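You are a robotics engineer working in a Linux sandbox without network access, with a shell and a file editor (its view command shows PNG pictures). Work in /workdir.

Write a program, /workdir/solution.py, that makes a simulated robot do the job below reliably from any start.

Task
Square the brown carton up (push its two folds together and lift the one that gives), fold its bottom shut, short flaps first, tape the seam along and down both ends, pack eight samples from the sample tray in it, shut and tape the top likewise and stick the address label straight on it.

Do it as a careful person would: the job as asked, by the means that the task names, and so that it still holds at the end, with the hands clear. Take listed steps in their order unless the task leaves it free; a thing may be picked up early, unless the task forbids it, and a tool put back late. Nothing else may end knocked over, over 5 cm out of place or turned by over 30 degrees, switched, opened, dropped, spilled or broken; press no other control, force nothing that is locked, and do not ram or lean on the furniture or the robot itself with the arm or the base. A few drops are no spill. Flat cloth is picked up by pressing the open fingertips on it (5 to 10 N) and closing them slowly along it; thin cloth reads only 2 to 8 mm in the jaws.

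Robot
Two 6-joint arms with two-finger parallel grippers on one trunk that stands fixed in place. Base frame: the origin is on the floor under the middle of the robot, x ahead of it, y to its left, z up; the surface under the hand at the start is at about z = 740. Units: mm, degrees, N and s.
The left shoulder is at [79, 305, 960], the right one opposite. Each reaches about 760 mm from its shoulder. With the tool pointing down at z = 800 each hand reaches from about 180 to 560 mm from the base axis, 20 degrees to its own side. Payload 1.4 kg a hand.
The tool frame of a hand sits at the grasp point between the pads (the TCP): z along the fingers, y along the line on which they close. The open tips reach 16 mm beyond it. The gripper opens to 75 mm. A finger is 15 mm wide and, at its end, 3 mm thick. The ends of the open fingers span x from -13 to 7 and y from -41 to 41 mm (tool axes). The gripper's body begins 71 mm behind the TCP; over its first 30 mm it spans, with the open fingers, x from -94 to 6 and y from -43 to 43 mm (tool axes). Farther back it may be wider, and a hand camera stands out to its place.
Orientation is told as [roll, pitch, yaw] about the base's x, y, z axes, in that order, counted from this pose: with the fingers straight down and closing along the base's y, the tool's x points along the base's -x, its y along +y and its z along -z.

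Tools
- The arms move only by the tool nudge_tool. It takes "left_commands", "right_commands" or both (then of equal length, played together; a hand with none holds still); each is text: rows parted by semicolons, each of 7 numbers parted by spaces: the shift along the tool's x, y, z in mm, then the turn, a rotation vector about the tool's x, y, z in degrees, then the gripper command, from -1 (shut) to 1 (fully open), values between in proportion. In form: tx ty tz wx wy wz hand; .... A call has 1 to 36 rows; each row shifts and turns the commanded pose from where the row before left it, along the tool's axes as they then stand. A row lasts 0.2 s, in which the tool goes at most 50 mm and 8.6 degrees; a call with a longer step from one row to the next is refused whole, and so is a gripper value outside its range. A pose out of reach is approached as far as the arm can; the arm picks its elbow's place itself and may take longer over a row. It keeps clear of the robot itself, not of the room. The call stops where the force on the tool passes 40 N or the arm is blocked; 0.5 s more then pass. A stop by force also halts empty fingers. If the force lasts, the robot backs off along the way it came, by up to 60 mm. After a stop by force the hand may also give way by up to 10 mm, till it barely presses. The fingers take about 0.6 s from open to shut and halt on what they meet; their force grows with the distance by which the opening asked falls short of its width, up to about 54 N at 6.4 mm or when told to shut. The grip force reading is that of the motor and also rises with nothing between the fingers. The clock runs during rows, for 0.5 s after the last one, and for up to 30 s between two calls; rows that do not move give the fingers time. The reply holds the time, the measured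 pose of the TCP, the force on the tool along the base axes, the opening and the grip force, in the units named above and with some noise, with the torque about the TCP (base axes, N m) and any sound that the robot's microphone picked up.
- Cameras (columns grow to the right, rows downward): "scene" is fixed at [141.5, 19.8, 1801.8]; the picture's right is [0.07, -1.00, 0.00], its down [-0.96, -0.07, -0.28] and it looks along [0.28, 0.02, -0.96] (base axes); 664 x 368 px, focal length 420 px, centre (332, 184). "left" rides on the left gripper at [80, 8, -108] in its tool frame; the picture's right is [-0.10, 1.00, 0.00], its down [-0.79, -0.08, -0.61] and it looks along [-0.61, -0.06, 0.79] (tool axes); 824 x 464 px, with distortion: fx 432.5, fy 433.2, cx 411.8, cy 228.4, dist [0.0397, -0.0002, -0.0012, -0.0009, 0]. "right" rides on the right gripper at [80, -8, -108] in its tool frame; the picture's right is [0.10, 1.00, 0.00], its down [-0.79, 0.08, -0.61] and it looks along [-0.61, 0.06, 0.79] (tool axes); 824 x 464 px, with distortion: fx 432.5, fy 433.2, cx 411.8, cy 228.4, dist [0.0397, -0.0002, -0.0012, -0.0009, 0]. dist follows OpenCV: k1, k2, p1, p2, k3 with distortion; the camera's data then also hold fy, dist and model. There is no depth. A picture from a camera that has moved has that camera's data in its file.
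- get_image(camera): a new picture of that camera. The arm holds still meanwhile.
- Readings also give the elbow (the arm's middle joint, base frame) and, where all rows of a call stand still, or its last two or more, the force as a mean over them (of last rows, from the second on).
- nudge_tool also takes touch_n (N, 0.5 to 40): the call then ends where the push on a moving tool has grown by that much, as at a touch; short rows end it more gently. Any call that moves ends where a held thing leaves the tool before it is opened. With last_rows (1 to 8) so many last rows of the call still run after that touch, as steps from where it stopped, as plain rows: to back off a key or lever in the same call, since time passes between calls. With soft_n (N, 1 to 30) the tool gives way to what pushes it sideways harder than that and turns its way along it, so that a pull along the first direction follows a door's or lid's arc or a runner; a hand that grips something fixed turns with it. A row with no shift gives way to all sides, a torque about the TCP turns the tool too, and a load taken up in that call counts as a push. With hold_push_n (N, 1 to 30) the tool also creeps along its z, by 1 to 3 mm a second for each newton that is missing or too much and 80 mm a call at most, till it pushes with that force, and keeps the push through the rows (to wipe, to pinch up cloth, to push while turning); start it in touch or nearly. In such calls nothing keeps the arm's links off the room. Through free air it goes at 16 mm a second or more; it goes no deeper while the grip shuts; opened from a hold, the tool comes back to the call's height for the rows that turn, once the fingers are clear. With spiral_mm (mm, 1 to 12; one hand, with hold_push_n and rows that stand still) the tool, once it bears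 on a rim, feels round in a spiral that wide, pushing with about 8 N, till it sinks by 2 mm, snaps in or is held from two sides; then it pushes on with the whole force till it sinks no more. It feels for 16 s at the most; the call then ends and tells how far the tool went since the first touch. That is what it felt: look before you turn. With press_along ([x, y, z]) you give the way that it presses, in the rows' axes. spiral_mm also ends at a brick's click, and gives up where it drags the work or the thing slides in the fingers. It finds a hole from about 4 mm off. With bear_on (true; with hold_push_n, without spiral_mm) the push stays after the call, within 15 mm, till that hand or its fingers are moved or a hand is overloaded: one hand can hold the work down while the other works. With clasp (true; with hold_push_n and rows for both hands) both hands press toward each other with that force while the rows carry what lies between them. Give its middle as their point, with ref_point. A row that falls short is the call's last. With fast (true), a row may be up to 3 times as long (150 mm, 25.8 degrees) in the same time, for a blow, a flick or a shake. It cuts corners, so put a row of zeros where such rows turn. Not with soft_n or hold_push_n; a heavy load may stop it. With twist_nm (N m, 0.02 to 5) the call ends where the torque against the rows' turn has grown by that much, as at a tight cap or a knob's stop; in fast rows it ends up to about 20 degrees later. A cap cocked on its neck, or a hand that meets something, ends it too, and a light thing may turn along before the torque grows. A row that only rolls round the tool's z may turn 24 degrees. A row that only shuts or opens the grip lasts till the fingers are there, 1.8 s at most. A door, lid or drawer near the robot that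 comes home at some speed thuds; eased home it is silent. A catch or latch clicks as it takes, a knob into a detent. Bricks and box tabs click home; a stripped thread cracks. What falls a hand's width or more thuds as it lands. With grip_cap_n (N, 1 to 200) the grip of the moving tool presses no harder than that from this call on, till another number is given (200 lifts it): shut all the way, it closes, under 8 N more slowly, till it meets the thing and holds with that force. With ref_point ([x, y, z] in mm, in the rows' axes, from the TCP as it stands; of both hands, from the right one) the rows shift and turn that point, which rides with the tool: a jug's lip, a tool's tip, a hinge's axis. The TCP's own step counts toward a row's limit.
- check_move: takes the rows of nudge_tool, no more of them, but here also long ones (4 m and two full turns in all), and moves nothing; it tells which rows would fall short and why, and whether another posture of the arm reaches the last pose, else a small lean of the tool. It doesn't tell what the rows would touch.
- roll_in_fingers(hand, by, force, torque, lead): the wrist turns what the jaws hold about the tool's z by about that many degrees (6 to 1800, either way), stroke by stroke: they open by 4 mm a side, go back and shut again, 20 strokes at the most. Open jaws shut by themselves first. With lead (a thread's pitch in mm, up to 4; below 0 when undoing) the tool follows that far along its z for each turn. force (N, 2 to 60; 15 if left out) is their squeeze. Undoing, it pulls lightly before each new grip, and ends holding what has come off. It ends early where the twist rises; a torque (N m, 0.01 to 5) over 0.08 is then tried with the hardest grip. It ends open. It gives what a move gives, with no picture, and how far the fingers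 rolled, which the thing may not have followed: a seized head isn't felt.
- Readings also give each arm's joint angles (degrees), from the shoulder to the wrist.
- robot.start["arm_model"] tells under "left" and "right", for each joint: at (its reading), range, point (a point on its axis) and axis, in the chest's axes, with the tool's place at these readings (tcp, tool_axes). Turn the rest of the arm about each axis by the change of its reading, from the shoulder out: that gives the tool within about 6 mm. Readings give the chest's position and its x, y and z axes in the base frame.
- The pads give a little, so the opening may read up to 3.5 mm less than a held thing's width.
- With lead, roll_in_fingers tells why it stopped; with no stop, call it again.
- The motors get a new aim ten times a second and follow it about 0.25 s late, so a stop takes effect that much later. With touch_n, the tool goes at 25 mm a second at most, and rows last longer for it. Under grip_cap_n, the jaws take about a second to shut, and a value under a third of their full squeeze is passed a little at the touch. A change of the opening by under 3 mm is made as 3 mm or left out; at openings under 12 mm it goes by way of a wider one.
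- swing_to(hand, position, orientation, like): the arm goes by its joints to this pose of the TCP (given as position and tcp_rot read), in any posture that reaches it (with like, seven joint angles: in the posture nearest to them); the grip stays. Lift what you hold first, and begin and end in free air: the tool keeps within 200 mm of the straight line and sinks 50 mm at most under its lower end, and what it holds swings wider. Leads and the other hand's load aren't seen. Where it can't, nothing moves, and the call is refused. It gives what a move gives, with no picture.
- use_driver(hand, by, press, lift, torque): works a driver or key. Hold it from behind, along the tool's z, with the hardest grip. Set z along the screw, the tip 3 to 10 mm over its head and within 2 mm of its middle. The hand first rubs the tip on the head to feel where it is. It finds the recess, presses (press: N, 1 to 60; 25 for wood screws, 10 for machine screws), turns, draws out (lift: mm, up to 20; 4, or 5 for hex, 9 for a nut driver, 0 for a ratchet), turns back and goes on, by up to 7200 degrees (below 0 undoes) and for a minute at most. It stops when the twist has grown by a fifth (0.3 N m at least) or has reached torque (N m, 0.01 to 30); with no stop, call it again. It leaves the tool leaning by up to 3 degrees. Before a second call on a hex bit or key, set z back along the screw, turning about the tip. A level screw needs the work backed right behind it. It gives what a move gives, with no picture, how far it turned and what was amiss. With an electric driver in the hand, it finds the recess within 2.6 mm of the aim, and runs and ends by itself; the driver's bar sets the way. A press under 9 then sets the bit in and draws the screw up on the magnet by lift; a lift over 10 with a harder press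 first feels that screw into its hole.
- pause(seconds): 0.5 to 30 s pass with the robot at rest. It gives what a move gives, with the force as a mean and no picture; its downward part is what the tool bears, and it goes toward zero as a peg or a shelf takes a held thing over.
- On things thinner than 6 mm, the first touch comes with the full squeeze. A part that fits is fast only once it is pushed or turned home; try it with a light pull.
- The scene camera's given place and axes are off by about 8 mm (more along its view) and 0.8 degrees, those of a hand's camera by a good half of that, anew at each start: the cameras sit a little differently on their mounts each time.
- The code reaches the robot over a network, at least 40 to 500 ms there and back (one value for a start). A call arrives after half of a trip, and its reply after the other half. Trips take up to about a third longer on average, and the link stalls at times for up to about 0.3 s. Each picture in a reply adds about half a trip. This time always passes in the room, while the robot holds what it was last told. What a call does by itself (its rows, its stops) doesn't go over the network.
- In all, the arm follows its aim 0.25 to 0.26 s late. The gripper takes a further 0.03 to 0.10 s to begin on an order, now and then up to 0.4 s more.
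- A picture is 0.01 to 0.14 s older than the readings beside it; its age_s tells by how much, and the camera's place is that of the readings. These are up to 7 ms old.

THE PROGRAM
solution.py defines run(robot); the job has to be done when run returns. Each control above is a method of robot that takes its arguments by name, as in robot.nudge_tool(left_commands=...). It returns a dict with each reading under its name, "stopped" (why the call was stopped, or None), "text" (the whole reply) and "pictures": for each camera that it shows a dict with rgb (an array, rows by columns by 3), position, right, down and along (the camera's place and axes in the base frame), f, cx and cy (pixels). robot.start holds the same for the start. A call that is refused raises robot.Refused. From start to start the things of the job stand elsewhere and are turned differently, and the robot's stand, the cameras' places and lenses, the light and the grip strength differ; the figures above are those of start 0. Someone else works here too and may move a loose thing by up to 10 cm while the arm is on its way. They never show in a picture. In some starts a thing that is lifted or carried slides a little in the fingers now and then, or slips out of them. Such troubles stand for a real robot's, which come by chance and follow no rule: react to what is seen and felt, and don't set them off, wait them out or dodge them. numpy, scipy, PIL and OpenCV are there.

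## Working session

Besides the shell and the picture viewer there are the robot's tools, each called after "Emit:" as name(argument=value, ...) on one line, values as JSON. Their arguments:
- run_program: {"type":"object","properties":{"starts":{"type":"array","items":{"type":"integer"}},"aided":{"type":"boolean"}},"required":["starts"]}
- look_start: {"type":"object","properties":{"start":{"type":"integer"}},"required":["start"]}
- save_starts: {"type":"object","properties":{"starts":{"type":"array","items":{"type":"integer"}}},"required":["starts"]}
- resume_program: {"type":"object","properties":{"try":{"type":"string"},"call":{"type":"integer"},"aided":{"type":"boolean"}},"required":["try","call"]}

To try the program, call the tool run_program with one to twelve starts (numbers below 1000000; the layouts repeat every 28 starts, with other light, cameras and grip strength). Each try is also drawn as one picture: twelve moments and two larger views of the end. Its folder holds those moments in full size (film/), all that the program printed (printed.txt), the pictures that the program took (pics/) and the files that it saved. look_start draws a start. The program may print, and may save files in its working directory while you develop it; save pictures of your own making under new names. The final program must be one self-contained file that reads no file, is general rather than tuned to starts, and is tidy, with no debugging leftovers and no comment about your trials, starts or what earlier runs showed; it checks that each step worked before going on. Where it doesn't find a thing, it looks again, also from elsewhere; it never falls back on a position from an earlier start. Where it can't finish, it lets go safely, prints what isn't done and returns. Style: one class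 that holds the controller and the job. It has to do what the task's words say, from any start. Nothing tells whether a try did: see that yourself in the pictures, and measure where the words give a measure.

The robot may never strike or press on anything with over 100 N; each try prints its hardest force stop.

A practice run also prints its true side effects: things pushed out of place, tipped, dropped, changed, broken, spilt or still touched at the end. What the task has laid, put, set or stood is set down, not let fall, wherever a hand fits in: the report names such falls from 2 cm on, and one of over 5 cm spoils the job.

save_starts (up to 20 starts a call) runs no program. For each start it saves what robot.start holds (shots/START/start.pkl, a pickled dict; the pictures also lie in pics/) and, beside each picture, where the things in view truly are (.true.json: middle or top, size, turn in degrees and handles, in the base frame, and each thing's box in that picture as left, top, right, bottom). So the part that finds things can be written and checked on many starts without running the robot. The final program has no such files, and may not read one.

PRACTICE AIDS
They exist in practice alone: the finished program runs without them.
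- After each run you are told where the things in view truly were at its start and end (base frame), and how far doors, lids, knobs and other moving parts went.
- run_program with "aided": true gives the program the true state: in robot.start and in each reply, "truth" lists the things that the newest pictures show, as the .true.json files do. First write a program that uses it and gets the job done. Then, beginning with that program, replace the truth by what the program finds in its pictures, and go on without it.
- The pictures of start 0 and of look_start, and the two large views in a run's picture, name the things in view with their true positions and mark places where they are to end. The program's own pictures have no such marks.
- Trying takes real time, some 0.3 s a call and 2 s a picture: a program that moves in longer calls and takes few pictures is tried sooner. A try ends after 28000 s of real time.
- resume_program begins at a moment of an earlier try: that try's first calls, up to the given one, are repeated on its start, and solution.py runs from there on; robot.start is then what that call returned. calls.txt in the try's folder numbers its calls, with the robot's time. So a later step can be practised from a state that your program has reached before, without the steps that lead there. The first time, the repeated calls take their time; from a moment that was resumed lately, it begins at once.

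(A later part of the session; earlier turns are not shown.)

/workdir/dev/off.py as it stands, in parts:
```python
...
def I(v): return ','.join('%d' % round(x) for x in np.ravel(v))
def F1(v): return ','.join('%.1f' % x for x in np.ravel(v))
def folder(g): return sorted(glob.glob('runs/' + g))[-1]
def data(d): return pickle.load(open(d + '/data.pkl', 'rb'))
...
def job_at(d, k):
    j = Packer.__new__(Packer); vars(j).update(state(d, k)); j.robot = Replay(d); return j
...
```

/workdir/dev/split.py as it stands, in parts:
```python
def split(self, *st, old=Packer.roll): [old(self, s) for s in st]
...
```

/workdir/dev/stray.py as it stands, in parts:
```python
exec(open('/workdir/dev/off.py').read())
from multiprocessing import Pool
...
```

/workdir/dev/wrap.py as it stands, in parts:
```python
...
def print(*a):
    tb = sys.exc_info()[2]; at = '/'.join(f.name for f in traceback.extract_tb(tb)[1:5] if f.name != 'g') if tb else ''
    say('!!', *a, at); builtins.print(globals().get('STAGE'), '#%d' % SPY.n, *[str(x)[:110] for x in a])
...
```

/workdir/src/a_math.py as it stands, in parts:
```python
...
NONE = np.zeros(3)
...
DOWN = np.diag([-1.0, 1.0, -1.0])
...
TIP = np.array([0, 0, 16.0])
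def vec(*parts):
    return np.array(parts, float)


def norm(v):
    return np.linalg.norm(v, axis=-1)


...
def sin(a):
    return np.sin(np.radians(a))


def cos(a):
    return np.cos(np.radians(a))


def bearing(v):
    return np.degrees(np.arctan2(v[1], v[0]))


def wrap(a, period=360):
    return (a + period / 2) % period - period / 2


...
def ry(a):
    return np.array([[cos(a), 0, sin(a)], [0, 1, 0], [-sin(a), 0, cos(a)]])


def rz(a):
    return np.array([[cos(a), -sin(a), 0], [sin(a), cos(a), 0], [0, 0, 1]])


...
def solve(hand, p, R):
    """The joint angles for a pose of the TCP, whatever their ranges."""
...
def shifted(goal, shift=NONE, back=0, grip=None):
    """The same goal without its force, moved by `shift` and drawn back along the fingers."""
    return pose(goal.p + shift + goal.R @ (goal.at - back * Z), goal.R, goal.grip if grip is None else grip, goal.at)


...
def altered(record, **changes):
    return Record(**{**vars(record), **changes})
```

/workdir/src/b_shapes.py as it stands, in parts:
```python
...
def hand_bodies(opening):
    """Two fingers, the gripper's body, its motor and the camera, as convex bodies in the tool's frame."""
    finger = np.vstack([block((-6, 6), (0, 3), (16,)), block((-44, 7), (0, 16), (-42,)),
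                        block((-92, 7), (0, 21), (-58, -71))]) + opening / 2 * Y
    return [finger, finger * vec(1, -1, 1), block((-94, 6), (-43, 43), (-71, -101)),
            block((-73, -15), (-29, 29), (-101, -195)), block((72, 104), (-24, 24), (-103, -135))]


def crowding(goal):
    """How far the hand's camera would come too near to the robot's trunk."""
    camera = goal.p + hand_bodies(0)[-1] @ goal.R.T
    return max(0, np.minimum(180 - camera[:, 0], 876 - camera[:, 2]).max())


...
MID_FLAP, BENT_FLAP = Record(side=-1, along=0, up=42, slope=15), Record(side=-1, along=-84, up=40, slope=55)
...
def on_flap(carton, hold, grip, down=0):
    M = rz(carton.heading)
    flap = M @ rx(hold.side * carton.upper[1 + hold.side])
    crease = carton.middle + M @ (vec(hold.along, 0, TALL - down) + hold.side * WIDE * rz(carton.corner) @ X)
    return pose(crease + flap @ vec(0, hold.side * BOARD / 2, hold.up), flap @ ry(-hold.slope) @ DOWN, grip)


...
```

```bash
cd /workdir; grep -h 'roll 125,-8' runs/09[1346]*/log.txt | cut -c1-150; cat dev/off.py | head -40
```

```text
#164 roll 125,-8,68,-6,-1 rips 3 lag -4,1,0 F 3,2,-6  T om 67 roller 128,-4,-6 c 364,38,-163 90
#466 roll 125,-8,68,-6,-1 rips 3 lag -4,4,-1 F 5,0,-6  T om 67 roller 126,-1,-6 c 395,39,17 90
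#164 roll 125,-8,68,-6,-1 rips 2 lag -3,2,0 F 9,-2,-3  T om 66 roller 127,1,-5 c 366,52,-160 90
#435 roll 125,-8,68,-6,-1 rips 3 lag -4,5,0 F 9,-1,-4  T om 68 roller 127,6,-12 c 396,54,19 89
#171 roll 125,-8,68,-6,-1 rips 3 lag -2,5,2 F 7,0,-5  T om 67 roller 127,8,-7 c 362,26,-163 90
#508 roll 125,-8,68,-6,-1 rips 3 lag -9,12,14 F 7,-1,-2  T om 69 roller 116,14,6 c 393,35,17 90
#164 roll 125,-8,68,-6,-1 rips 3 lag -3,-1,0 F 9,-2,-3  T om 67 roller 127,-2,-8 c 366,30,-164 90
#435 roll 125,-8,68,-6,-1 rips 3 lag -8,8,8 F 6,-2,-1  T om 69 roller 118,5,4 c 397,32,16 90
#164 roll 125,-8,68,-6,-1 rips 3 lag -6,2,-2 F 3,1,-6  T om 68 roller 127,4,-9 c 365,31,-163 90
#477 roll 125,-8,68,-6,-1 rips 2 lag -6,4,-1 F 3,1,-5  T om 68 roller 125,0,-8 c 398,35,17 90
#164 roll 125,-8,68,-6,-1 rips 3 lag -5,2,-2 F 8,0,-4  T om 68 roller 126,4,-9 c 367,37,-163 90
#504 roll 125,-8,68,-6,-1 rips 2 lag -4,4,1 F 9,-2,-5  T om 68 roller 126,1,-10 c 394,42,17 90
#164 roll 125,-8,68,-6,-1 rips 2 lag 0,6,5 F 9,-2,-4  T om 66 roller 126,7,-7 c 373,50,-160 90
#469 roll 125,-8,68,-6,-1 rips 2 lag 0,2,5 F 0,3,-5  T om 65 roller 126,4,-8 c 407,55,20 90
#229 roll 125,-8,68,-6,-1 rips 3 lag -7,14,14 F 7,-2,0  T om 67 roller 123,15,5 c 375,32,-163 90
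#500 roll 125,-8,68,-6,-1 rips 2 lag -26,18,19 F 3,-2,1  T om 73 roller 98,9,11 c 409,36,17 90
#164 roll 125,-8,68,-6,-1 rips 3 lag -4,3,0 F 9,-2,-3  T om 68 roller 127,8,-8 c 362,25,-164 90
#466 roll 125,-8,68,-6,-1 rips 2 lag -5,5,5 F 8,-3,-2  T om 68 roller 125,4,-4 c 390,34,17 90
#164 roll 125,-8,68,-6,-1 rips 2 lag -3,5,3 F 9,-2,-3  T om 68 roller 127,1,-10 c 369,25,-164 90
#470 roll 125,-8,68,-6,-1 rips 3 lag -1,5,-1 F 7,-1,-4  T om 69 roller 124,7,-10 c 402,25,16 90
#164 roll 125,-8,68,-6,-1 rips 2 lag -5,3,-2 F 9,-2,-4  T om 68 roller 126,0,-9 c 367,31,-163 90
#164 roll 125,-8,68,-6,-1 rips 2 lag -5,6,6 F 7,-2,-3  T om 67 roller 127,9,-3 c 365,56,-161 90
#164 roll 125,-8,68,-6,-1 rips 2 lag -3,5,3 F 9,-1,-4  T om 67 roller 126,8,-5 c 357,55,-160 90
#164 roll 125,-8,68,-6,-1 rips 2 lag -8,6,1 F 9,-2,-4  T om 69 roller 124,3,-16 c 366,34,-163 90
#272 roll 125,-8,68,-6,-1 rips 3 lag -5,2,1 F 9,-2,-4  T om 67 roller 126,7,-7 c 359,54,-161 90
#164 roll 125,-8,68,-6,-1 rips 2 lag -4,5,-1 F 9,-2,-3  T om 68 roller 127,3,-8 c 366,32,-164 90
#535 roll 125,-8,68,-6,-1 rips 3 lag -4,6,5 F 9,-2,-4  T om 68 roller 125,6,-2 c 398,35,16 90
#164 roll 125,-8,68,-6,-1 rips 3 lag -6,1,0 F 10,-3,-4  T om 68 roller 125,4,-8 c 367,29,-163 90
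#444 roll 125,-8,68,-6,-1 rips 3 lag -9,6,10 F 7,-3,-1  T om 68 roller 121,4,2 c 398,33,17 90
#164 roll 125,-8,68,-6,-1 rips 2 lag -3,4,4 F 8,-2,-3  T om 67 roller 128,5,-5 c 372,28,-163 90
#444 roll 125,-8,68,-6,-1 rips 2 lag -4,3,1 F 9,-1,-4  T om 68 roller 124,-2,-9 c 404,34,17 90
#164 roll 125,-8,68,-6,-1 rips 3 lag -7,7,2 F 8,0,-5  T om 68 roller 128,9,-7 c 364,55,-161 90
#443 roll 125,-8,68,-6,-1 rips 3 lag -10,12,12 F 6,-1,-2  T om 68 roller 117,12,6 c 399,59,20 90
#164 roll 125,-8,68,-6,-1 rips 3 lag -6,4,4 F 1,2,-5  T om 68 roller 124,8,-5 c 360,52,-161 90
#478 roll 125,-8,68,-6,-1 rips 3 lag -4,3,6 F 0,2,-2  T om 68 roller 124,5,1 c 392,57,19 90
#164 roll 125,-8,68,-6,-1 rips 3 lag -4,4,5 F 0,2,-6  T om 67 roller 126,4,-4 c 367,53,-160 90
#443 roll 125,-8,68,-6,-1 rips 0 lag -3,4,1 F 9,-2,-6  T om 68 roller 126,14,-8 c 395,59,20 90
#164 roll 125,-8,68,-6,-1 rips 3 lag -2,2,-1 F 4,0,-6  T om 67 roller 126,3,-8 c 357,55,-160 90
#444 roll 125,-8,68,-6,-1 rips 3 lag -4,0,-1 F 9,-2,-6  T om 67 roller 124,-3,-8 c 391,60,20 90
#164 roll 125,-8,68,-6,-1 rips 3 lag -4,3,2 F 8,-2,-3  T om 68 roller 126,3,-5 c 359,31,-163 90
#545 roll 125,-8,68,-6,-1 rips 3 lag -6,3,3 F 9,-2,-4  T om 68 roller 125,3,-7 c 391,37,17 90
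# offline helpers: load sources, replay pictures of a run
import glob, json, pickle, time, os, sys
os.chdir('/workdir'); exec(''.join(open(f).read() for f in sorted(glob.glob('src/*.py'))))
np.set_printoptions(precision=1, suppress=True, linewidth=190)
def I(v): return ','.join('%d' % round(x) for x in np.ravel(v))
def F1(v): return ','.join('%.1f' % x for x in np.ravel(v))
def folder(g): return sorted(glob.glob('runs/' + g))[-1]
def data(d): return pickle.load(open(d + '/data.pkl', 'rb'))
def shot(fn):
    j = json.load(open(fn[:-4] + '.json')); j['rgb'] = cv2.imread(fn)[..., ::-1]; j['position'] = np.array(j['position']); return j
class Replay:
    def __init__(s, d): s.d = d; s.start = pickle.load(open('shots/%d/start.pkl' % (int(d.split('start')[1]) % 28), 'rb'))
    def get_image(s, camera): return {'pictures': {camera: shot(s.fn)}}
def pics(d): return [f for f in sorted(glob.glob(d + '/pics/*.png')) if '/000_' not in f]
def views(job, files):
    out = []
    for fn in files:
        job.robot.fn = fn; v = job.look(fn.split('_')[-1][:-4]); v.fn = fn; out.append(v)
    return out
def sheet(ims, cols=3, w=500):
    ims = [cv2.resize(np.ascontiguousarray(i), (w, w * 464 // 824), interpolation=cv2.INTER_AREA) for i in ims]
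    while len(ims) % cols: ims.append(ims[0] * 0)
    cv2.imwrite('tmp/a.png', np.vstack([np.hstack(ims[i:i + cols]) for i in range(0, len(ims), cols)])[..., ::-1])
LAY = pickle.load(open('dev/layouts.pkl', 'rb'))
def draw(v, bodies, colour, reach=4):
    im = np.ascontiguousarray(v.rgb).copy(); r = outline(v, bodies, colour, reach)
    if r:
        for b in bodies: cv2.polylines(im, [cv2.convexHull(np.int32(project(v, b) * 8))], True, (0, 80, 255), 1, cv2.LINE_AA, 3)
        for p in r.found: cv2.circle(im, np.int32(p * 8), 16, (0, 255, 0), -1, cv2.LINE_AA, 3)
    return im
def state(d, k): return pickle.loads(pickle.load(open(d + '/states.pkl', 'rb'))[k])[1]
def gauge(st, start):
    "true -> gauge, 2D rigid, from the survey"
    l = LAY[start % 28]; J = np.array([x['centre'] if isinstance(x, dict) else x for x in l['samples']], float)[:, :2]; L = vec(*l['address label']['centre'][:2])
    A = np.array([J[norm(J - s).argmin()] for s in st['samples']] + [L] * 4); B = np.array(list(st['samples']) + [st['label'][:2]] * 4)
    H = (A - A.mean(0)).T @ (B - B.mean(0)); R = rz(bearing((H[0, 0] + H[1, 1], H[0, 1] - H[1, 0])))
    return lambda p: R @ (vec(*p) - [*A.mean(0), 0]) + [*B.mean(0), 0]
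def job_at(d, k):
    j = Packer.__new__(Packer); vars(j).update(state(d, k)); j.robot = Replay(d); return j
def views_at(j, d, test):
```

```bash
cd /workdir; cat > tmp/t1.py <<'E'
exec(open('/workdir/dev/off.py').read())
d=folder('096_start563880'); j=job_at(d,24); D=data(d)
for c in D:
    if 476<=c['n']<=477: print(c['n'],c['at'],c['r']['text'][:700].replace('\n',' | '))
j.carton=altered(j.carton,middle=vec(398,125,798),heading=-5.4,upper=vec(51,84,43,84))
for slope in (20,35,55,75,90):
  for al in (-84,):
    h=altered(BENT_FLAP,slope=slope,along=al); g=on_flap(j.carton,h,37)
    print(slope,al,solve('right',g.p,g.R),solve('right',shifted(g,back=65).p,g.R),crowding(g),crowding(shifted(g,back=65)))
import re,collections
S=collections.defaultdict(list)
for f in glob.glob('runs/09[1346]*/log.txt'):
    for l in open(f):
        m=re.match(r'#\d+ roll (\S+) rips (\d+) lag (\S+) F \S+ (?:snap)* ?T om \d+ roller (\S+)',l)
        if m: S[m[1]].append([float(m[3].split(',')[1]),float(m[4].split(',')[1])])
for k,v in S.items(): v=np.array(v); print(k,len(v),'lag',F1([v[:,0].mean(),v[:,0].std()]),'true',F1([v[:,1].mean(),v[:,1].std(),v[:,1].min(),v[:,1].max()]))
E
python3 tmp/t1.py; grep -h gun_pitch runs/09[1346]*/log.txt | awk '{print $5}' | tr '\n' ' '; cat dev/gun.py
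```

```text
476 pinching:1042 time: 1262.8 | left_position: [351.7, 299.7, 994.3] | left_tcp_rot: [0.0, -9.7, -0.2] | left_force: [2.3, 0.0, 1.4] | left_torque: [0.02, 0.02, -0.02] | left_grip_width: 74.9 | left_grip_force: 0.0 | left_joint angles: [0.0, 5.0, 0.0, 95.2, 70.1, 90.0, -0.2] | left_elbow: [103.0, 300.0, 1223.0] | right_position: [257.0, 122.5, 971.5] | right_tcp_rot: [-55.9, -38.7, 57.7] | right_force: [0.6, -5.6, -0.2] | right_torque: [-0.02, 0.01, 0.02] | right_grip_width: 36.9 | right_grip_force: 0.1 | right_joint angles: [81.9, 54.0, 0.0, 42.7, 85.8, 154.0, 46.9] | right_elbow: [93.0, -68.9, 1115.1] | right hand out of reach, approached as far as the arm can: row 19 (row 19: the arm would meet the other arm; short by 4.0 mm and 1.0 degre
477 back_off:701 time: 1264.3 | left_position: [351.7, 299.7, 994.2] | left_tcp_rot: [0.0, -9.7, -0.2] | left_force: [1.0, 0.0, 0.6] | left_mean force: [1.73, 0.23, 0.96] | left_torque: [-0.02, 0.01, -0.03] | left_grip_width: 74.9 | left_grip_force: 0.1 | left_joint angles: [0.0, 5.0, 0.0, 95.2, 70.1, 90.0, -0.2] | left_elbow: [103.0, 300.0, 1223.0] | right_position: [257.0, 123.5, 971.3] | right_tcp_rot: [-55.9, -38.8, 57.7] | right_force: [0.1, 0.7, 0.1] | right_mean force: [-0.13, 0.31, 0.22] | right_torque: [0.02, 0.04, 0.0] | right_grip_width: 44.8 | right_grip_force: 0.1 | right_joint angles: [81.9, 54.3, 0.0, 42.4, 85.8, 154.0, 46.9] | right_elbow: [92.9, -68.1, 1113.9] | left joints allow a turn about the tool's z of: [120.0, -120.0] | rig
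20 -84 [ 65.6  81.6  13.8 129.  124.2  75.6] [ 68.9  79.   13.8 133.2 121.8  78.4] 0 0
35 -84 [ 69.8  81.8  13.8 126.7 135.8  76.7] [ 74.3  79.5  13.8 132.2 132.7  81.2] 0 0
55 -84 [ 74.9  83.2  13.8 123.  151.9  77. ] [ 80.9  81.9  13.8 131.7 147.8  85.7] 24.276988504563064 0.8143709351712687
75 -84 [ 78.9  73.   39.3 100.3 168.8  71.2] [ 86.3  86.7  13.8 134.3 163.6  93.9] 44.93605183423239 46.86793225565134
90 -84 [ 80.7  53.1 106.9 -70.  176.1 -51. ] [ 89.1  82.7  40.7 146.6 175.5 129. ] 29.220907725123254 79.06800266960715
125,-8,68,-6,-1 41 lag 4.8,3.6 true 4.8,4.4,-4.0,15.0
72,12,60,-1,10 42 lag 0.1,3.5 true 2.5,4.5,-10.0,10.0
-95,12,48,-1,10 40 lag -0.3,2.2 true 0.4,3.0,-7.0,6.0
-110,12,44,-1 40 lag 1.9,1.7 true 2.0,3.3,-6.0,8.0
-124,-36,38,6,1 40 lag 0.6,2.6 true 1.3,3.7,-10.0,7.0
-125,-52,38,7,1 40 lag 0.0,2.6 true 1.2,4.3,-11.0,10.0
-125,-52,44,6,1 40 lag 0.1,2.9 true 1.3,4.1,-11.0,8.0
-125,-52,48,6,1 39 lag 0.6,2.8 true 2.0,4.1,-9.0,9.0
-125,-52,52,6,1 11 lag 0.3,2.5 true 3.9,2.7,-1.0,7.0
-0.3,-1.3,-0.6,-0.5 0.1,-2.3,-0.3,0.8 0.1,-2.0,-0.4,0.2 0.3,-3.1,-0.3,1.2 0.3,-2.3,-0.3,0.6 0.3,-5.1,0.1,0.7 -0.7,-1.3,-0.4,1.2 -0.6,-3.7,-0.5,1.4 0.2,-2.0,-0.5,-0.4 0.5,-2.2,-0.2,1.3 -1.1,1.0,0.2,2.0 -0.4,0.2,-0.2,0.8 -0.5,-3.7,-0.2,1.0 -0.2,-3.3,-0.1,1.1 0.6,-1.7,-0.3,1.4 0.5,-2.5,-0.3,2.1 -0.3,-2.0,-0.5,0.5 -0.3,-3.9,-0.4,-0.1 0.3,-0.8,-0.9,2.3 0.1,-2.5,-1.3,-0.8 0.3,-0.6,-0.2,1.7 -0.9,-2.6,-1.0,-2.5 -0.6,-2.6,-0.3,0.3 -0.2,-1.6,-0.4,0.8 -0.7,-2.6,-0.6,-0.9 -0.2,-1.7,-0.1,1.8 -0.4,-2.4,-0.3,1.0 -0.3,-1.2,-0.4,0.4 -0.2,-3.4,-0.2,0.8 0.2,-2.7,-0.0,-0.2 0.2,-3.7,0.2,8.1 -0.1,-2.3,-0.8,0.2 0.2,-2.2,-0.6,1.4 -0.2,-2.3,-1.5,-3.4 0.4,-3.8,-0.7,0.8 -0.8,-2.6,-0.8,-1.6 -0.7,-3.7,-0.5,2.2 -0.6,-2.2,-0.5,-0.2 -0.2,-1.3,0.8,1.2 -0.2,-1.7,-0.3,0.4 -0.0,-3.9,0.2,0.5 import sys,glob,pickle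,re
exec(''.join(open(f).read() for f in sorted(glob.glob('/workdir/src/*.py'))))
def T(d,n): return ([t for t in d['r'].get('truth',[]) if t['name'].endswith(n)]+[None])[0]
for run in sorted(sum([glob.glob('/workdir/runs/'+g) for g in sys.argv[1:]],[])):
    try: D=pickle.load(open(run+'/data.pkl','rb'))
    except Exception: continue
    L=open(run+'/log.txt').read().splitlines()
    lat=[(int(l.split()[0][1:]),re.search(r'roller \S+?,(\S+?),',l).group(1)) for l in L if ' roll -95' in l and 'roller' in l]
    out=[]
    for n,y in lat:
        k=[i for i,d in enumerate(D) if d['n']==n][0]
        j=max(i for i in range(k) if D[i]['at'].startswith('take') and D[i]['call']=='get_image')
        s=''
        for i in (j+1,j+2,j+4,k):
            d=D[i]; g=T(d,'red tape gun')
            if not g: s+=' -'; continue
            p,R=d['where']['right']; p=p-R@d['goal']['right']['at']; G=R@GUN_GRIP.T
            c,h=(vec(*g['centre'])-p)@G,(vec(*g['handles'][0])-p)@G
            s+=' (%3.0f,%3.0f,%3.0f p%4.1f)'%(*c,bearing(((c-h)[0],(c-h)[2])))
        out.append('y%3s F%2.0f'%(y,D[j+2]['r']['right_grip_force'])+s)
    for o in out: print(run[14:],o)
```

```bash
cd /workdir; cat > tmp/t1.py <<'E'
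exec(open('/workdir/dev/off.py').read())
import re
def troll(truth):
    T = lambda n: ([t for t in truth if t['name'].endswith(n)] + [None])[0]
    g, c = T('red tape gun'), T('brown carton')
    if not (g and c): return None
    hd = wrap(c['yaw'], 180); M = rz(hd); top = 927.5 if c['centre'][2] > 840 else 853.5
    C = vec(*c['centre'][:2], top + 3.5) - 76.75 * rz(c['yaw']) @ Y * (1 if c['centre'][2] < 840 else -1)
    a, b = (vec(*g['centre']) - C) @ M, (vec(*g['handles'][0]) - C) @ M; om = bearing((a[0] - b[0], b[2] - a[2])) + 10.4
    r = a + 140 * vec(cos(om), 0, -sin(om)) - 50 * vec(sin(om), 0, cos(om)); r[1] += (a[1] - b[1]) * 140 / 93
    return r, om, a[1], b[1], C, hd
for d in sorted(glob.glob('runs/09[146]*')):
    D={c['n']:c for c in data(d)}; L=open(d+'/log.txt').read().splitlines()
    for i,l in enumerate(L):
        if 'roll 125,-8' in l:
            n=int(l.split()[0][1:]); c=D[n-1]; t=troll(c['r']['truth']); 
            gp=[x for x in L[:i] if 'gun_pitch' in x][-1].split()[4]; cc=[x for x in L[:i] if ' carton ' in x][-1].split()
            if not t: continue
            est=vec(*map(float,cc[2].split(','))); M=rz(t[5]); w=(c['where']['right'][0]-t[4])@M
            print(d[14:].ljust(7),n,'rips',l.split()[4],'true',I(t[0]),'om %.0f cy %.0f hy %.0f'%t[1:4],'believed',I(w),'carton err',I(((est-t[4])@M)[:2]),'%.1f'%wrap(float(cc[4])-t[5],180),'pitch',gp.split(',')[3],'heard',' '.join(x[6:40] for x in c['r']['text'].splitlines() if x.startswith('heard')))
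E
python3 tmp/t1.py
```

```text
56      164 rips 3 true 128,-3,-50 om 75 cy -4 hy -4 believed 123,6,-62 carton err -1,1 1.3 pitch -0.5 heard  rip
56      466 rips 3 true 126,-3,-51 om 74 cy -2 hy -2 believed 122,8,-64 carton err -3,1 0.6 pitch 0.8 heard  rip
59      164 rips 2 true 128,-2,-50 om 74 cy -3 hy -3 believed 121,7,-63 carton err -6,2 1.2 pitch 0.2 heard  rip
59      435 rips 3 true 127,0,-55 om 75 cy 1 hy 1 believed 119,10,-62 carton err -5,2 1.3 pitch 1.2 heard  rip
63      171 rips 3 true 127,6,-51 om 76 cy 3 hy 2 believed 132,2,-61 carton err 0,-2 0.3 pitch 0.6 heard  rip
63      508 rips 3 true 125,5,-49 om 76 cy 3 hy 2 believed 131,-2,-59 carton err -2,-2 -0.5 pitch 0.7 heard  rip
64      164 rips 3 true 128,-5,-51 om 76 cy -6 hy -8 believed 125,-2,-61 carton err -4,-4 1.2 pitch 1.2 heard  rip
64      435 rips 3 true 126,-2,-44 om 75 cy -3 hy -4 believed 125,-2,-58 carton err -4,-2 0.1 pitch 1.4 heard  rip
66      164 rips 3 true 127,2,-54 om 76 cy 1 hy 0 believed 119,3,-64 carton err -4,-1 0.5 pitch -0.4 heard  rip
66      477 rips 2 true 125,-1,-49 om 76 cy -1 hy -1 believed 119,3,-60 carton err -7,0 -0.4 pitch 1.3 heard  rip
69      164 rips 3 true 126,1,-53 om 76 cy -1 hy -3 believed 123,-5,-64 carton err -5,-7 -0.2 pitch 2.0 heard  rip
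69      504 rips 2 true 126,1,-53 om 76 cy -1 hy -3 believed 125,-4,-61 carton err -5,-8 0.0 pitch 0.8 heard  rip
75      164 rips 2 true 126,3,-51 om 74 cy 1 hy -0 believed 118,5,-58 carton err -15,3 0.3 pitch 1.0 heard 
75      469 rips 2 true 126,0,-55 om 72 cy -1 hy -2 believed 116,5,-58 carton err -17,3 -0.1 pitch 1.1 heard 
78      229 rips 3 true 127,3,-54 om 75 cy 2 hy 1 believed 122,-1,-62 carton err -13,-2 0.0 pitch 1.4 heard  rip
78      500 rips 2 true 123,-6,-47 om 74 cy -3 hy -0 believed 123,-3,-59 carton err -16,-2 -0.7 pitch 2.1 heard 
79      164 rips 3 true 128,5,-50 om 76 cy 3 hy 2 believed 127,5,-60 carton err 0,-1 1.5 pitch 0.5 heard  rip
79      466 rips 2 true 126,3,-51 om 76 cy 2 hy 2 believed 127,3,-59 carton err 1,-2 -0.2 pitch -0.1 heard  rip
83      164 rips 2 true 126,0,-55 om 77 cy -1 hy -2 believed 125,12,-61 carton err -7,6 0.9 pitch 2.3 heard 
83      470 rips 3 true 125,3,-54 om 77 cy 4 hy 5 believed 123,15,-62 carton err -8,9 0.5 pitch -0.8 heard  rip
244170  164 rips 2 true 126,-1,-63 om 77 cy -3 hy -3 believed 118,0,-65 carton err -6,-3 -0.1 pitch 0.8 heard 
794409  272 rips 3 true 127,3,-50 om 75 cy 2 hy 1 believed 125,0,-59 carton err 0,-4 1.1 pitch -0.9 heard  rip
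244170  164 rips 2 true 129,2,-51 om 76 cy -0 hy -1 believed 123,3,-62 carton err -4,-1 0.2 pitch 1.8 heard  rip
244170  535 rips 3 true 126,3,-48 om 76 cy 1 hy 0 believed 121,3,-59 carton err -7,-1 0.4 pitch 1.0 heard  rip
34      164 rips 3 true 127,1,-52 om 76 cy -1 hy -2 believed 122,-2,-62 carton err -3,-4 0.3 pitch 0.4 heard  rip
34      444 rips 3 true 125,-3,-51 om 76 cy -2 hy -2 believed 123,-5,-62 carton err -3,-3 -0.5 pitch 0.8 heard  rip
37      164 rips 2 true 129,2,-51 om 75 cy 1 hy -0 believed 121,4,-61 carton err -9,1 0.5 pitch -0.2 heard  rip
37      444 rips 2 true 126,-6,-51 om 75 cy -3 hy -1 believed 126,2,-58 carton err -10,2 0.3 pitch 8.1 heard 
44      164 rips 3 true 128,8,-53 om 75 cy 5 hy 3 believed 118,15,-63 carton err -6,5 2.1 pitch 0.2 heard  rip
44      443 rips 3 true 126,2,-46 om 74 cy 1 hy 1 believed 117,13,-59 carton err -10,7 0.7 pitch 1.4 heard  rip
49      164 rips 3 true 127,5,-53 om 74 cy 4 hy 3 believed 122,4,-63 carton err -2,-2 1.2 pitch -3.4 heard  rip
49      478 rips 3 true 127,0,-53 om 75 cy 0 hy 1 believed 125,2,-63 carton err -2,-2 0.8 pitch 0.8 heard  rip
563880  164 rips 3 true 127,0,-52 om 74 cy 1 hy 1 believed 117,9,-61 carton err -7,4 1.1 pitch -1.6 heard  rip
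563880  443 rips 0 true 125,12,-49 om 75 cy 6 hy 2 believed 119,11,-57 carton err -7,5 0.8 pitch 2.2 heard 
794409  164 rips 3 true 126,2,-51 om 74 cy 1 hy -0 believed 124,-2,-62 carton err -2,-5 0.6 pitch -0.2 heard  rip
794409  444 rips 3 true 125,-9,-53 om 74 cy -6 hy -5 believed 121,-4,-65 carton err -2,-4 0.2 pitch 1.2 heard  rip
85      164 rips 3 true 128,4,-50 om 76 cy -0 hy -3 believed 127,0,-62 carton err 0,-3 0.2 pitch 0.4 heard  rip
85      545 rips 3 true 126,1,-51 om 76 cy 1 hy 0 believed 126,-2,-59 carton err 1,-3 -0.1 pitch 0.5 heard  rip
```

```bash
cd /workdir; cat > dev/third.py <<'E'
exec(open('/workdir/dev/off.py').read())
import re
step=sys.argv[1].split(',')
for g in sys.argv[2:]:
  for d in sorted(glob.glob('runs/'+g)):
    D=data(d); L=open(d+'/log.txt').read()
    for m in re.finditer(r'== (\d+) pack #(\d+) .*?(?===)',L,re.S):
        if m[1] not in step: continue
        n0=int(m[2]); cs=[c for c in D if c['n']>n0 and c['at'].startswith('pack')]; cs=[c for c in cs if c['n']<cs[0]['n']+8]; o=[]
        T=[t for c in D if c['n']<=cs[-1]['n'] for t in c['r'].get('truth',[]) if t['name']=='brown carton'][-1]
        C=vec(*T['centre'])-76.75*rz(T['yaw'])@Y; M=rz(wrap(T['yaw'],180))
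        for c in cs[1:]+[x for x in D if x['n']==cs[-1]['n']+3]:
            if 'where' in c: p,R=c['where']['left']; p=p+R@vec(0,0,-23)*0
            S=[t for t in c['r'].get('truth',[]) if t['name']=='sample']
            if c is cs[1]: ref=p+23*Z
            if not S: o.append('-'); continue
            t=min(S,key=lambda t:norm(vec(*t['centre'])-ref))
            if norm(vec(*t['centre'])-ref)>60: o.append('?'); continue
            F=vec(*c['r']['left_force'])@M if 'left_force' in c['r'] else NONE
            o.append('%s/%d'%(I([*((vec(*t['centre'])-C)@M)[:2],t['centre'][2]]),t.get('tilt',0))+(' [%s F%s]'%(I([*((p-C)@M)[:2],p[2]]),I(F)) if c in cs[1:3] else ''))
        print(d[5:].replace('start','').ljust(10),m[1],' | '.join(o))
E
python3 dev/third.py 12,17 '096*' '094*244170' '091*'
```

```text
096_244170 12 22,-2,777/6 [15,-7,756 F-1,-1,0] | 40,-2,771/4 [38,-7,749 F-2,-1,6] | 43,-3,770/0 | 43,-3,770/0 | 43,-3,770/0
096_244170 17 21,-2,777/8 [16,-6,756 F-2,-1,0] | 20,-1,771/3 [16,-6,749 F-2,-1,13] | 14,-3,767/0 | 14,-3,767/0 | 14,-3,767/0
096_34     12 23,-3,779/8 [20,-7,757 F0,0,1] | 41,-3,771/3 [41,-8,750 F2,0,-1] | 42,-2,770/0 | 42,-2,770/0 | ?
096_34     17 22,-5,778/8 [19,-9,760 F0,0,1] | 41,-5,771/3 [43,-9,752 F0,0,1] | 42,-4,770/0 | 42,-4,770/0 | 42,-4,770/0
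096_37     12 23,-1,777/8 [13,-6,758 F0,0,2] | 44,-2,771/3 [39,-7,752 F-1,-1,1] | 45,-2,770/0 | 45,-2,770/0 | 45,-2,770/0
096_37     17 25,-1,778/8 [14,-6,755 F0,0,-1] | 45,-1,772/3 [39,-6,749 F0,0,1] | 46,-1,770/0 | 46,-1,770/0 | 46,-1,770/0
096_44     12 16,0,776/8 [5,-4,756 F1,0,0] | 35,1,770/2 [27,-3,750 F1,0,6] | 36,1,770/0 | 36,1,770/0 | 36,1,770/0
096_44     17 20,1,777/8 [10,-3,756 F0,-1,0] | 39,2,770/3 [33,-1,750 F-1,1,4] | 40,2,770/0 | 40,2,770/0 | 40,2,770/0
096_49     12 23,-2,778/8 [17,-3,757 F0,1,0] | 44,-2,771/3 [42,-3,749 F0,0,0] | 43,-1,770/1 | 43,-1,770/1 | 43,-1,770/1
096_49     17 27,-4,777/8 [21,-7,755 F-2,0,0] | 46,-5,772/3 [43,-5,749 F1,0,0] | 46,-3,770/0 | 46,-3,770/0 | 46,-3,770/0
096_563880 12 23,-4,778/8 [9,-8,757 F-1,0,1] | 42,-3,771/3 [32,-7,750 F1,0,0] | 43,-3,770/1 | 43,-3,770/1 | 43,-3,770/1
096_563880 17 27,-3,776/9 [12,-8,756 F0,0,1] | 45,-3,771/2 [34,-7,750 F3,0,4] | 45,-3,770/0 | 45,-3,770/0 | 45,-3,770/0
096_794409 12 23,-2,778/8 [20,-5,757 F0,-1,0] | 40,-2,770/3 [42,-5,749 F1,0,3] | 42,-2,770/0 | 42,-2,770/0 | 42,-2,770/0
096_794409 17 23,0,780/8 [24,-4,757 F-2,1,0] | 43,-1,774/3 [48,-4,751 F-2,1,2] | 45,-1,770/0 | 45,-1,770/0 | 45,-1,770/0
096_85     12 21,1,781/8 [20,-2,759 F0,1,1] | 40,0,771/3 [43,-2,749 F0,0,-1] | 41,0,770/0 | 41,0,770/0 | 41,0,770/0
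096_85     17 21,-1,780/8 [20,-1,758 F1,0,1] | 40,0,772/3 [44,-1,750 F-2,0,0] | 42,0,770/0 | 42,0,770/0 | 42,0,770/0Traceback (most recent call last):
  File "/workdir/dev/third.py", line 10, in <module>
    T=[t for c in D if c['n']<=cs[-1]['n'] for t in c['r'].get('truth',[]) if t['name']=='brown carton'][-1]
                               ~~^^^^
IndexError: list index out of range
```

```bash
cd /workdir; diff bak/src092/i_pack.py src/i_pack.py | grep -n 'interp' ; cat > tmp/t1.py <<'E'
exec(open('/workdir/dev/off.py').read())
for g,ns in (('096_start244170',(264,265,329,330,331)),('096_start44',(264,265,266))):
  d=folder(g); D={c['n']:c for c in data(d)}
  for n in ns:
    c=D[n]; T={t['name']:t for k in range(n-25,n+1) for t in D[k]['r'].get('truth',[])}; t=T['brown carton']
    C=vec(*t['centre'])-76.75*rz(t['yaw'])@Y; M=rz(wrap(t['yaw'],180))
    p,R=c['where']['left']; tcp=p-R@c['goal']['left']['at']; F=vec(*c['r']['left_force'])@M; Q=vec(*c['r']['left_torque'])@M
    print(g[9:],n,c['at'],'tcp',I([*((tcp-C)@M)[:2],tcp[2]]),'tilt %.1f'%-bearing(((M.T@R)[2,2]*-1,-(M.T@R)[0,2])),'F',F1(F),'Q',I(Q*1000),'flaps',{k.split()[2]:v['now'] for k,v in T.items() if 'top flap' in k}, 'C',I(C))
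def at(tilt,along,up):
    R=ry(-tilt)@DOWN; return vec(along,0,747+up-3.5+3.5)-ry(19-tilt)@(ry(-19)@DOWN)@(TIP+vec(-3,0,-30)@(ry(-19)@DOWN)),R
for tilt,along,up in ((11,18,9),(16,29,6),(22,42,3),(22,20,3)):
    p,R=at(tilt,along,up); B=hand_bodies(45)
    print(tilt,along,'tcp',I(p),'body',[I((p+R@vec(x,0,z))[::2]) for x,z in ((-92,-58),(-94,-71),(-94,-101),(-73,-195),(-15,-195))],'cam',[I((p+R@vec(x,0,z))[::2]) for x,z in ((72,-103),(104,-103),(104,-135))])
E
python3 tmp/t1.py
```

```text
55:<             M, along = rz(wrap(self.carton.heading, 180)), np.interp(tilt, (0, 11, 22, 36, 42), (-3, 21, 42, 64, 75))
57:>             M, along = rz(wrap(self.carton.heading, 180)), np.interp(tilt, (0, 11, 22, 36, 42), (1, 18, 42, 64, 75))
244170 264 pack:1305 tcp 19,-7,801 tilt 11.3 F -0.5,-0.6,0.1 Q 7,-7,20 flaps {'left': 1.2, 'back': 1.2, 'front': 1.4, 'right': 0.0} C 382,-10,797
244170 265 pack:1306 tcp 33,-7,794 tilt 21.5 F -1.5,-0.9,5.5 Q 87,112,20 flaps {'left': 1.2, 'back': 1.2, 'front': 1.4, 'right': 0.0} C 382,-10,797
244170 329 pack:1305 tcp 21,-7,801 tilt 11.0 F -2.3,-0.7,0.2 Q 7,7,-10 flaps {'right': 0.0, 'front': 1.4, 'back': 1.1, 'left': 1.2} C 387,-10,797
244170 330 pack:1306 tcp 17,-7,795 tilt 17.4 F -2.2,-1.0,12.8 Q -62,699,-50 flaps {'right': 0.0, 'front': 1.4, 'back': 1.1, 'left': 1.2} C 387,-10,797
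244170 331 pack:1310 tcp 33,-6,792 tilt 21.5 F -2.0,-0.7,1.4 Q 13,29,-30 flaps {'right': 0.0, 'front': 1.4, 'back': 1.1, 'left': 1.2} C 388,-11,797
44 264 pack:1305 tcp 9,-4,801 tilt 11.2 F 0.6,-0.2,-0.4 Q 1,28,0 flaps {'left': 1.2, 'back': 1.0, 'front': 1.4, 'right': 0.0} C 393,2,797
44 265 pack:1306 tcp 23,-3,795 tilt 21.5 F 0.6,-0.4,6.0 Q -74,109,0 flaps {'left': 1.2, 'back': 1.0, 'front': 1.4, 'right': 0.0} C 393,2,797
44 266 pack:1310 tcp 23,-3,794 tilt 21.7 F 0.5,-0.1,0.5 Q -13,29,-20 flaps {'left': 1.2, 'back': 1.0, 'front': 1.4, 'right': 0.0} C 393,2,797
11 18 tcp 22,0,801 body ['101,875', '101,889', '95,918', '57,1006', '0,995'] cam ['-68,888', '-100,882', '-106,914']
16 29 tcp 29,0,798 body ['102,879', '100,892', '92,921', '46,1006', '-10,990'] cam ['-68,877', '-99,869', '-108,899']
22 42 tcp 37,0,795 body ['101,883', '98,896', '87,924', '32,1003', '-22,981'] cam ['-68,863', '-98,851', '-110,881']
22 20 tcp 15,0,795 body ['79,883', '76,896', '65,924', '10,1003', '-44,981'] cam ['-90,863', '-120,851', '-132,881']
```

```bash
cd /workdir; cat > tmp/t1.py <<'E'
exec(open('/workdir/dev/off.py').read())
import re,collections
for g in ('096*','091*'):
 S=collections.defaultdict(list)
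 for d in sorted(glob.glob('runs/'+g)):
    D=data(d); L=open(d+'/log.txt').read()
    for m in re.finditer(r'== (\d+) pack #(\d+) ',L):
        cs=[c for c in D if c['n']>int(m[2]) and c['at'].startswith('pack') and 'where' in c]; cs=[c for c in cs if c['n']<cs[0]['n']+8]
        if len(cs)<4: continue
        k={'10':'end','11':'end','15':'end','16':'end','12':'third','17':'third'}.get(m[1],'mid')
        for i in (1,2):
            c=cs[i]; G=c['goal']['left']; M=rz(-46); lag=(c['where']['left'][0]-G['p']-G['R']@G['at'])@M
            S[k,i].append([*lag,*(vec(*c['r']['left_force'])@M)[::2]])
 for k,v in S.items(): v=np.array(v); print(g,k,len(v),'mean',F1(v.mean(0)),'sd',F1(v.std(0)),'lowest along',F1(np.sort(v[:,0])[:5]),'Fz max',F1(np.sort(v[:,4])[-3:]))
E
python3 tmp/t1.py
```

```text
096* ('end', 1) 32 mean 0.7,0.5,2.0,-0.5,0.5 sd 1.5,1.9,1.6,0.8,0.4 lowest along -3.0,-2.3,-1.5,-1.3,-1.0 Fz max 1.2,1.6,1.6
096* ('end', 2) 32 mean 2.3,0.6,3.0,-0.6,1.5 sd 2.1,1.9,1.7,1.0,1.3 lowest along -1.3,-0.8,-0.8,-0.1,0.1 Fz max 3.2,4.9,5.1
096* ('third', 1) 16 mean 0.7,0.2,2.6,-0.4,0.4 sd 1.3,2.1,1.4,1.0,0.6 lowest along -2.3,-1.0,-0.9,-0.2,0.1 Fz max 0.8,0.8,1.9
096* ('third', 2) 16 mean -1.5,0.4,1.6,-0.1,2.5 sd 6.4,2.1,1.0,1.3,3.4 lowest along -25.7,-2.1,-2.1,-1.6,-1.4 Fz max 5.5,6.0,12.8
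096* ('mid', 1) 16 mean 0.5,0.5,2.7,-0.5,0.9 sd 2.6,2.7,2.2,1.8,2.8 lowest along -7.1,-3.3,-2.3,-0.5,0.3 Fz max 1.6,1.7,11.2
096* ('mid', 2) 16 mean -2.5,0.5,5.3,-0.7,4.0 sd 2.9,2.6,2.7,1.9,3.8 lowest along -7.6,-7.4,-5.8,-5.6,-3.3 Fz max 4.3,4.5,17.9
091* ('end', 1) 40 mean 0.6,1.0,2.4,-0.3,0.4 sd 1.4,1.4,2.1,0.9,0.5 lowest along -2.4,-2.3,-1.7,-1.5,-0.6 Fz max 1.2,1.6,1.8
091* ('end', 2) 40 mean 1.9,1.0,3.2,-0.5,1.5 sd 1.6,1.4,2.2,1.1,1.3 lowest along -1.3,-1.0,-0.8,-0.4,-0.1 Fz max 4.3,4.5,4.6
091* ('third', 1) 20 mean 0.5,0.6,2.7,-0.5,0.3 sd 1.3,1.6,2.2,0.9,0.5 lowest along -1.5,-1.3,-1.1,-0.9,-0.7 Fz max 0.9,1.0,1.5
091* ('third', 2) 20 mean -0.3,1.4,2.3,0.1,1.8 sd 1.6,1.4,2.5,1.5,2.1 lowest along -2.7,-2.2,-2.1,-2.0,-1.8 Fz max 3.9,4.7,8.0
091* ('mid', 1) 19 mean 0.8,0.6,3.0,-0.7,0.3 sd 1.7,1.3,3.3,1.7,0.7 lowest along -1.8,-1.6,-1.5,-0.8,-0.6 Fz max 1.1,1.2,1.7
091* ('mid', 2) 19 mean -0.9,0.8,3.7,-1.4,1.0 sd 2.7,1.4,2.8,1.9,1.1 lowest along -8.5,-4.7,-4.1,-2.8,-1.9 Fz max 2.5,2.9,3.3
```

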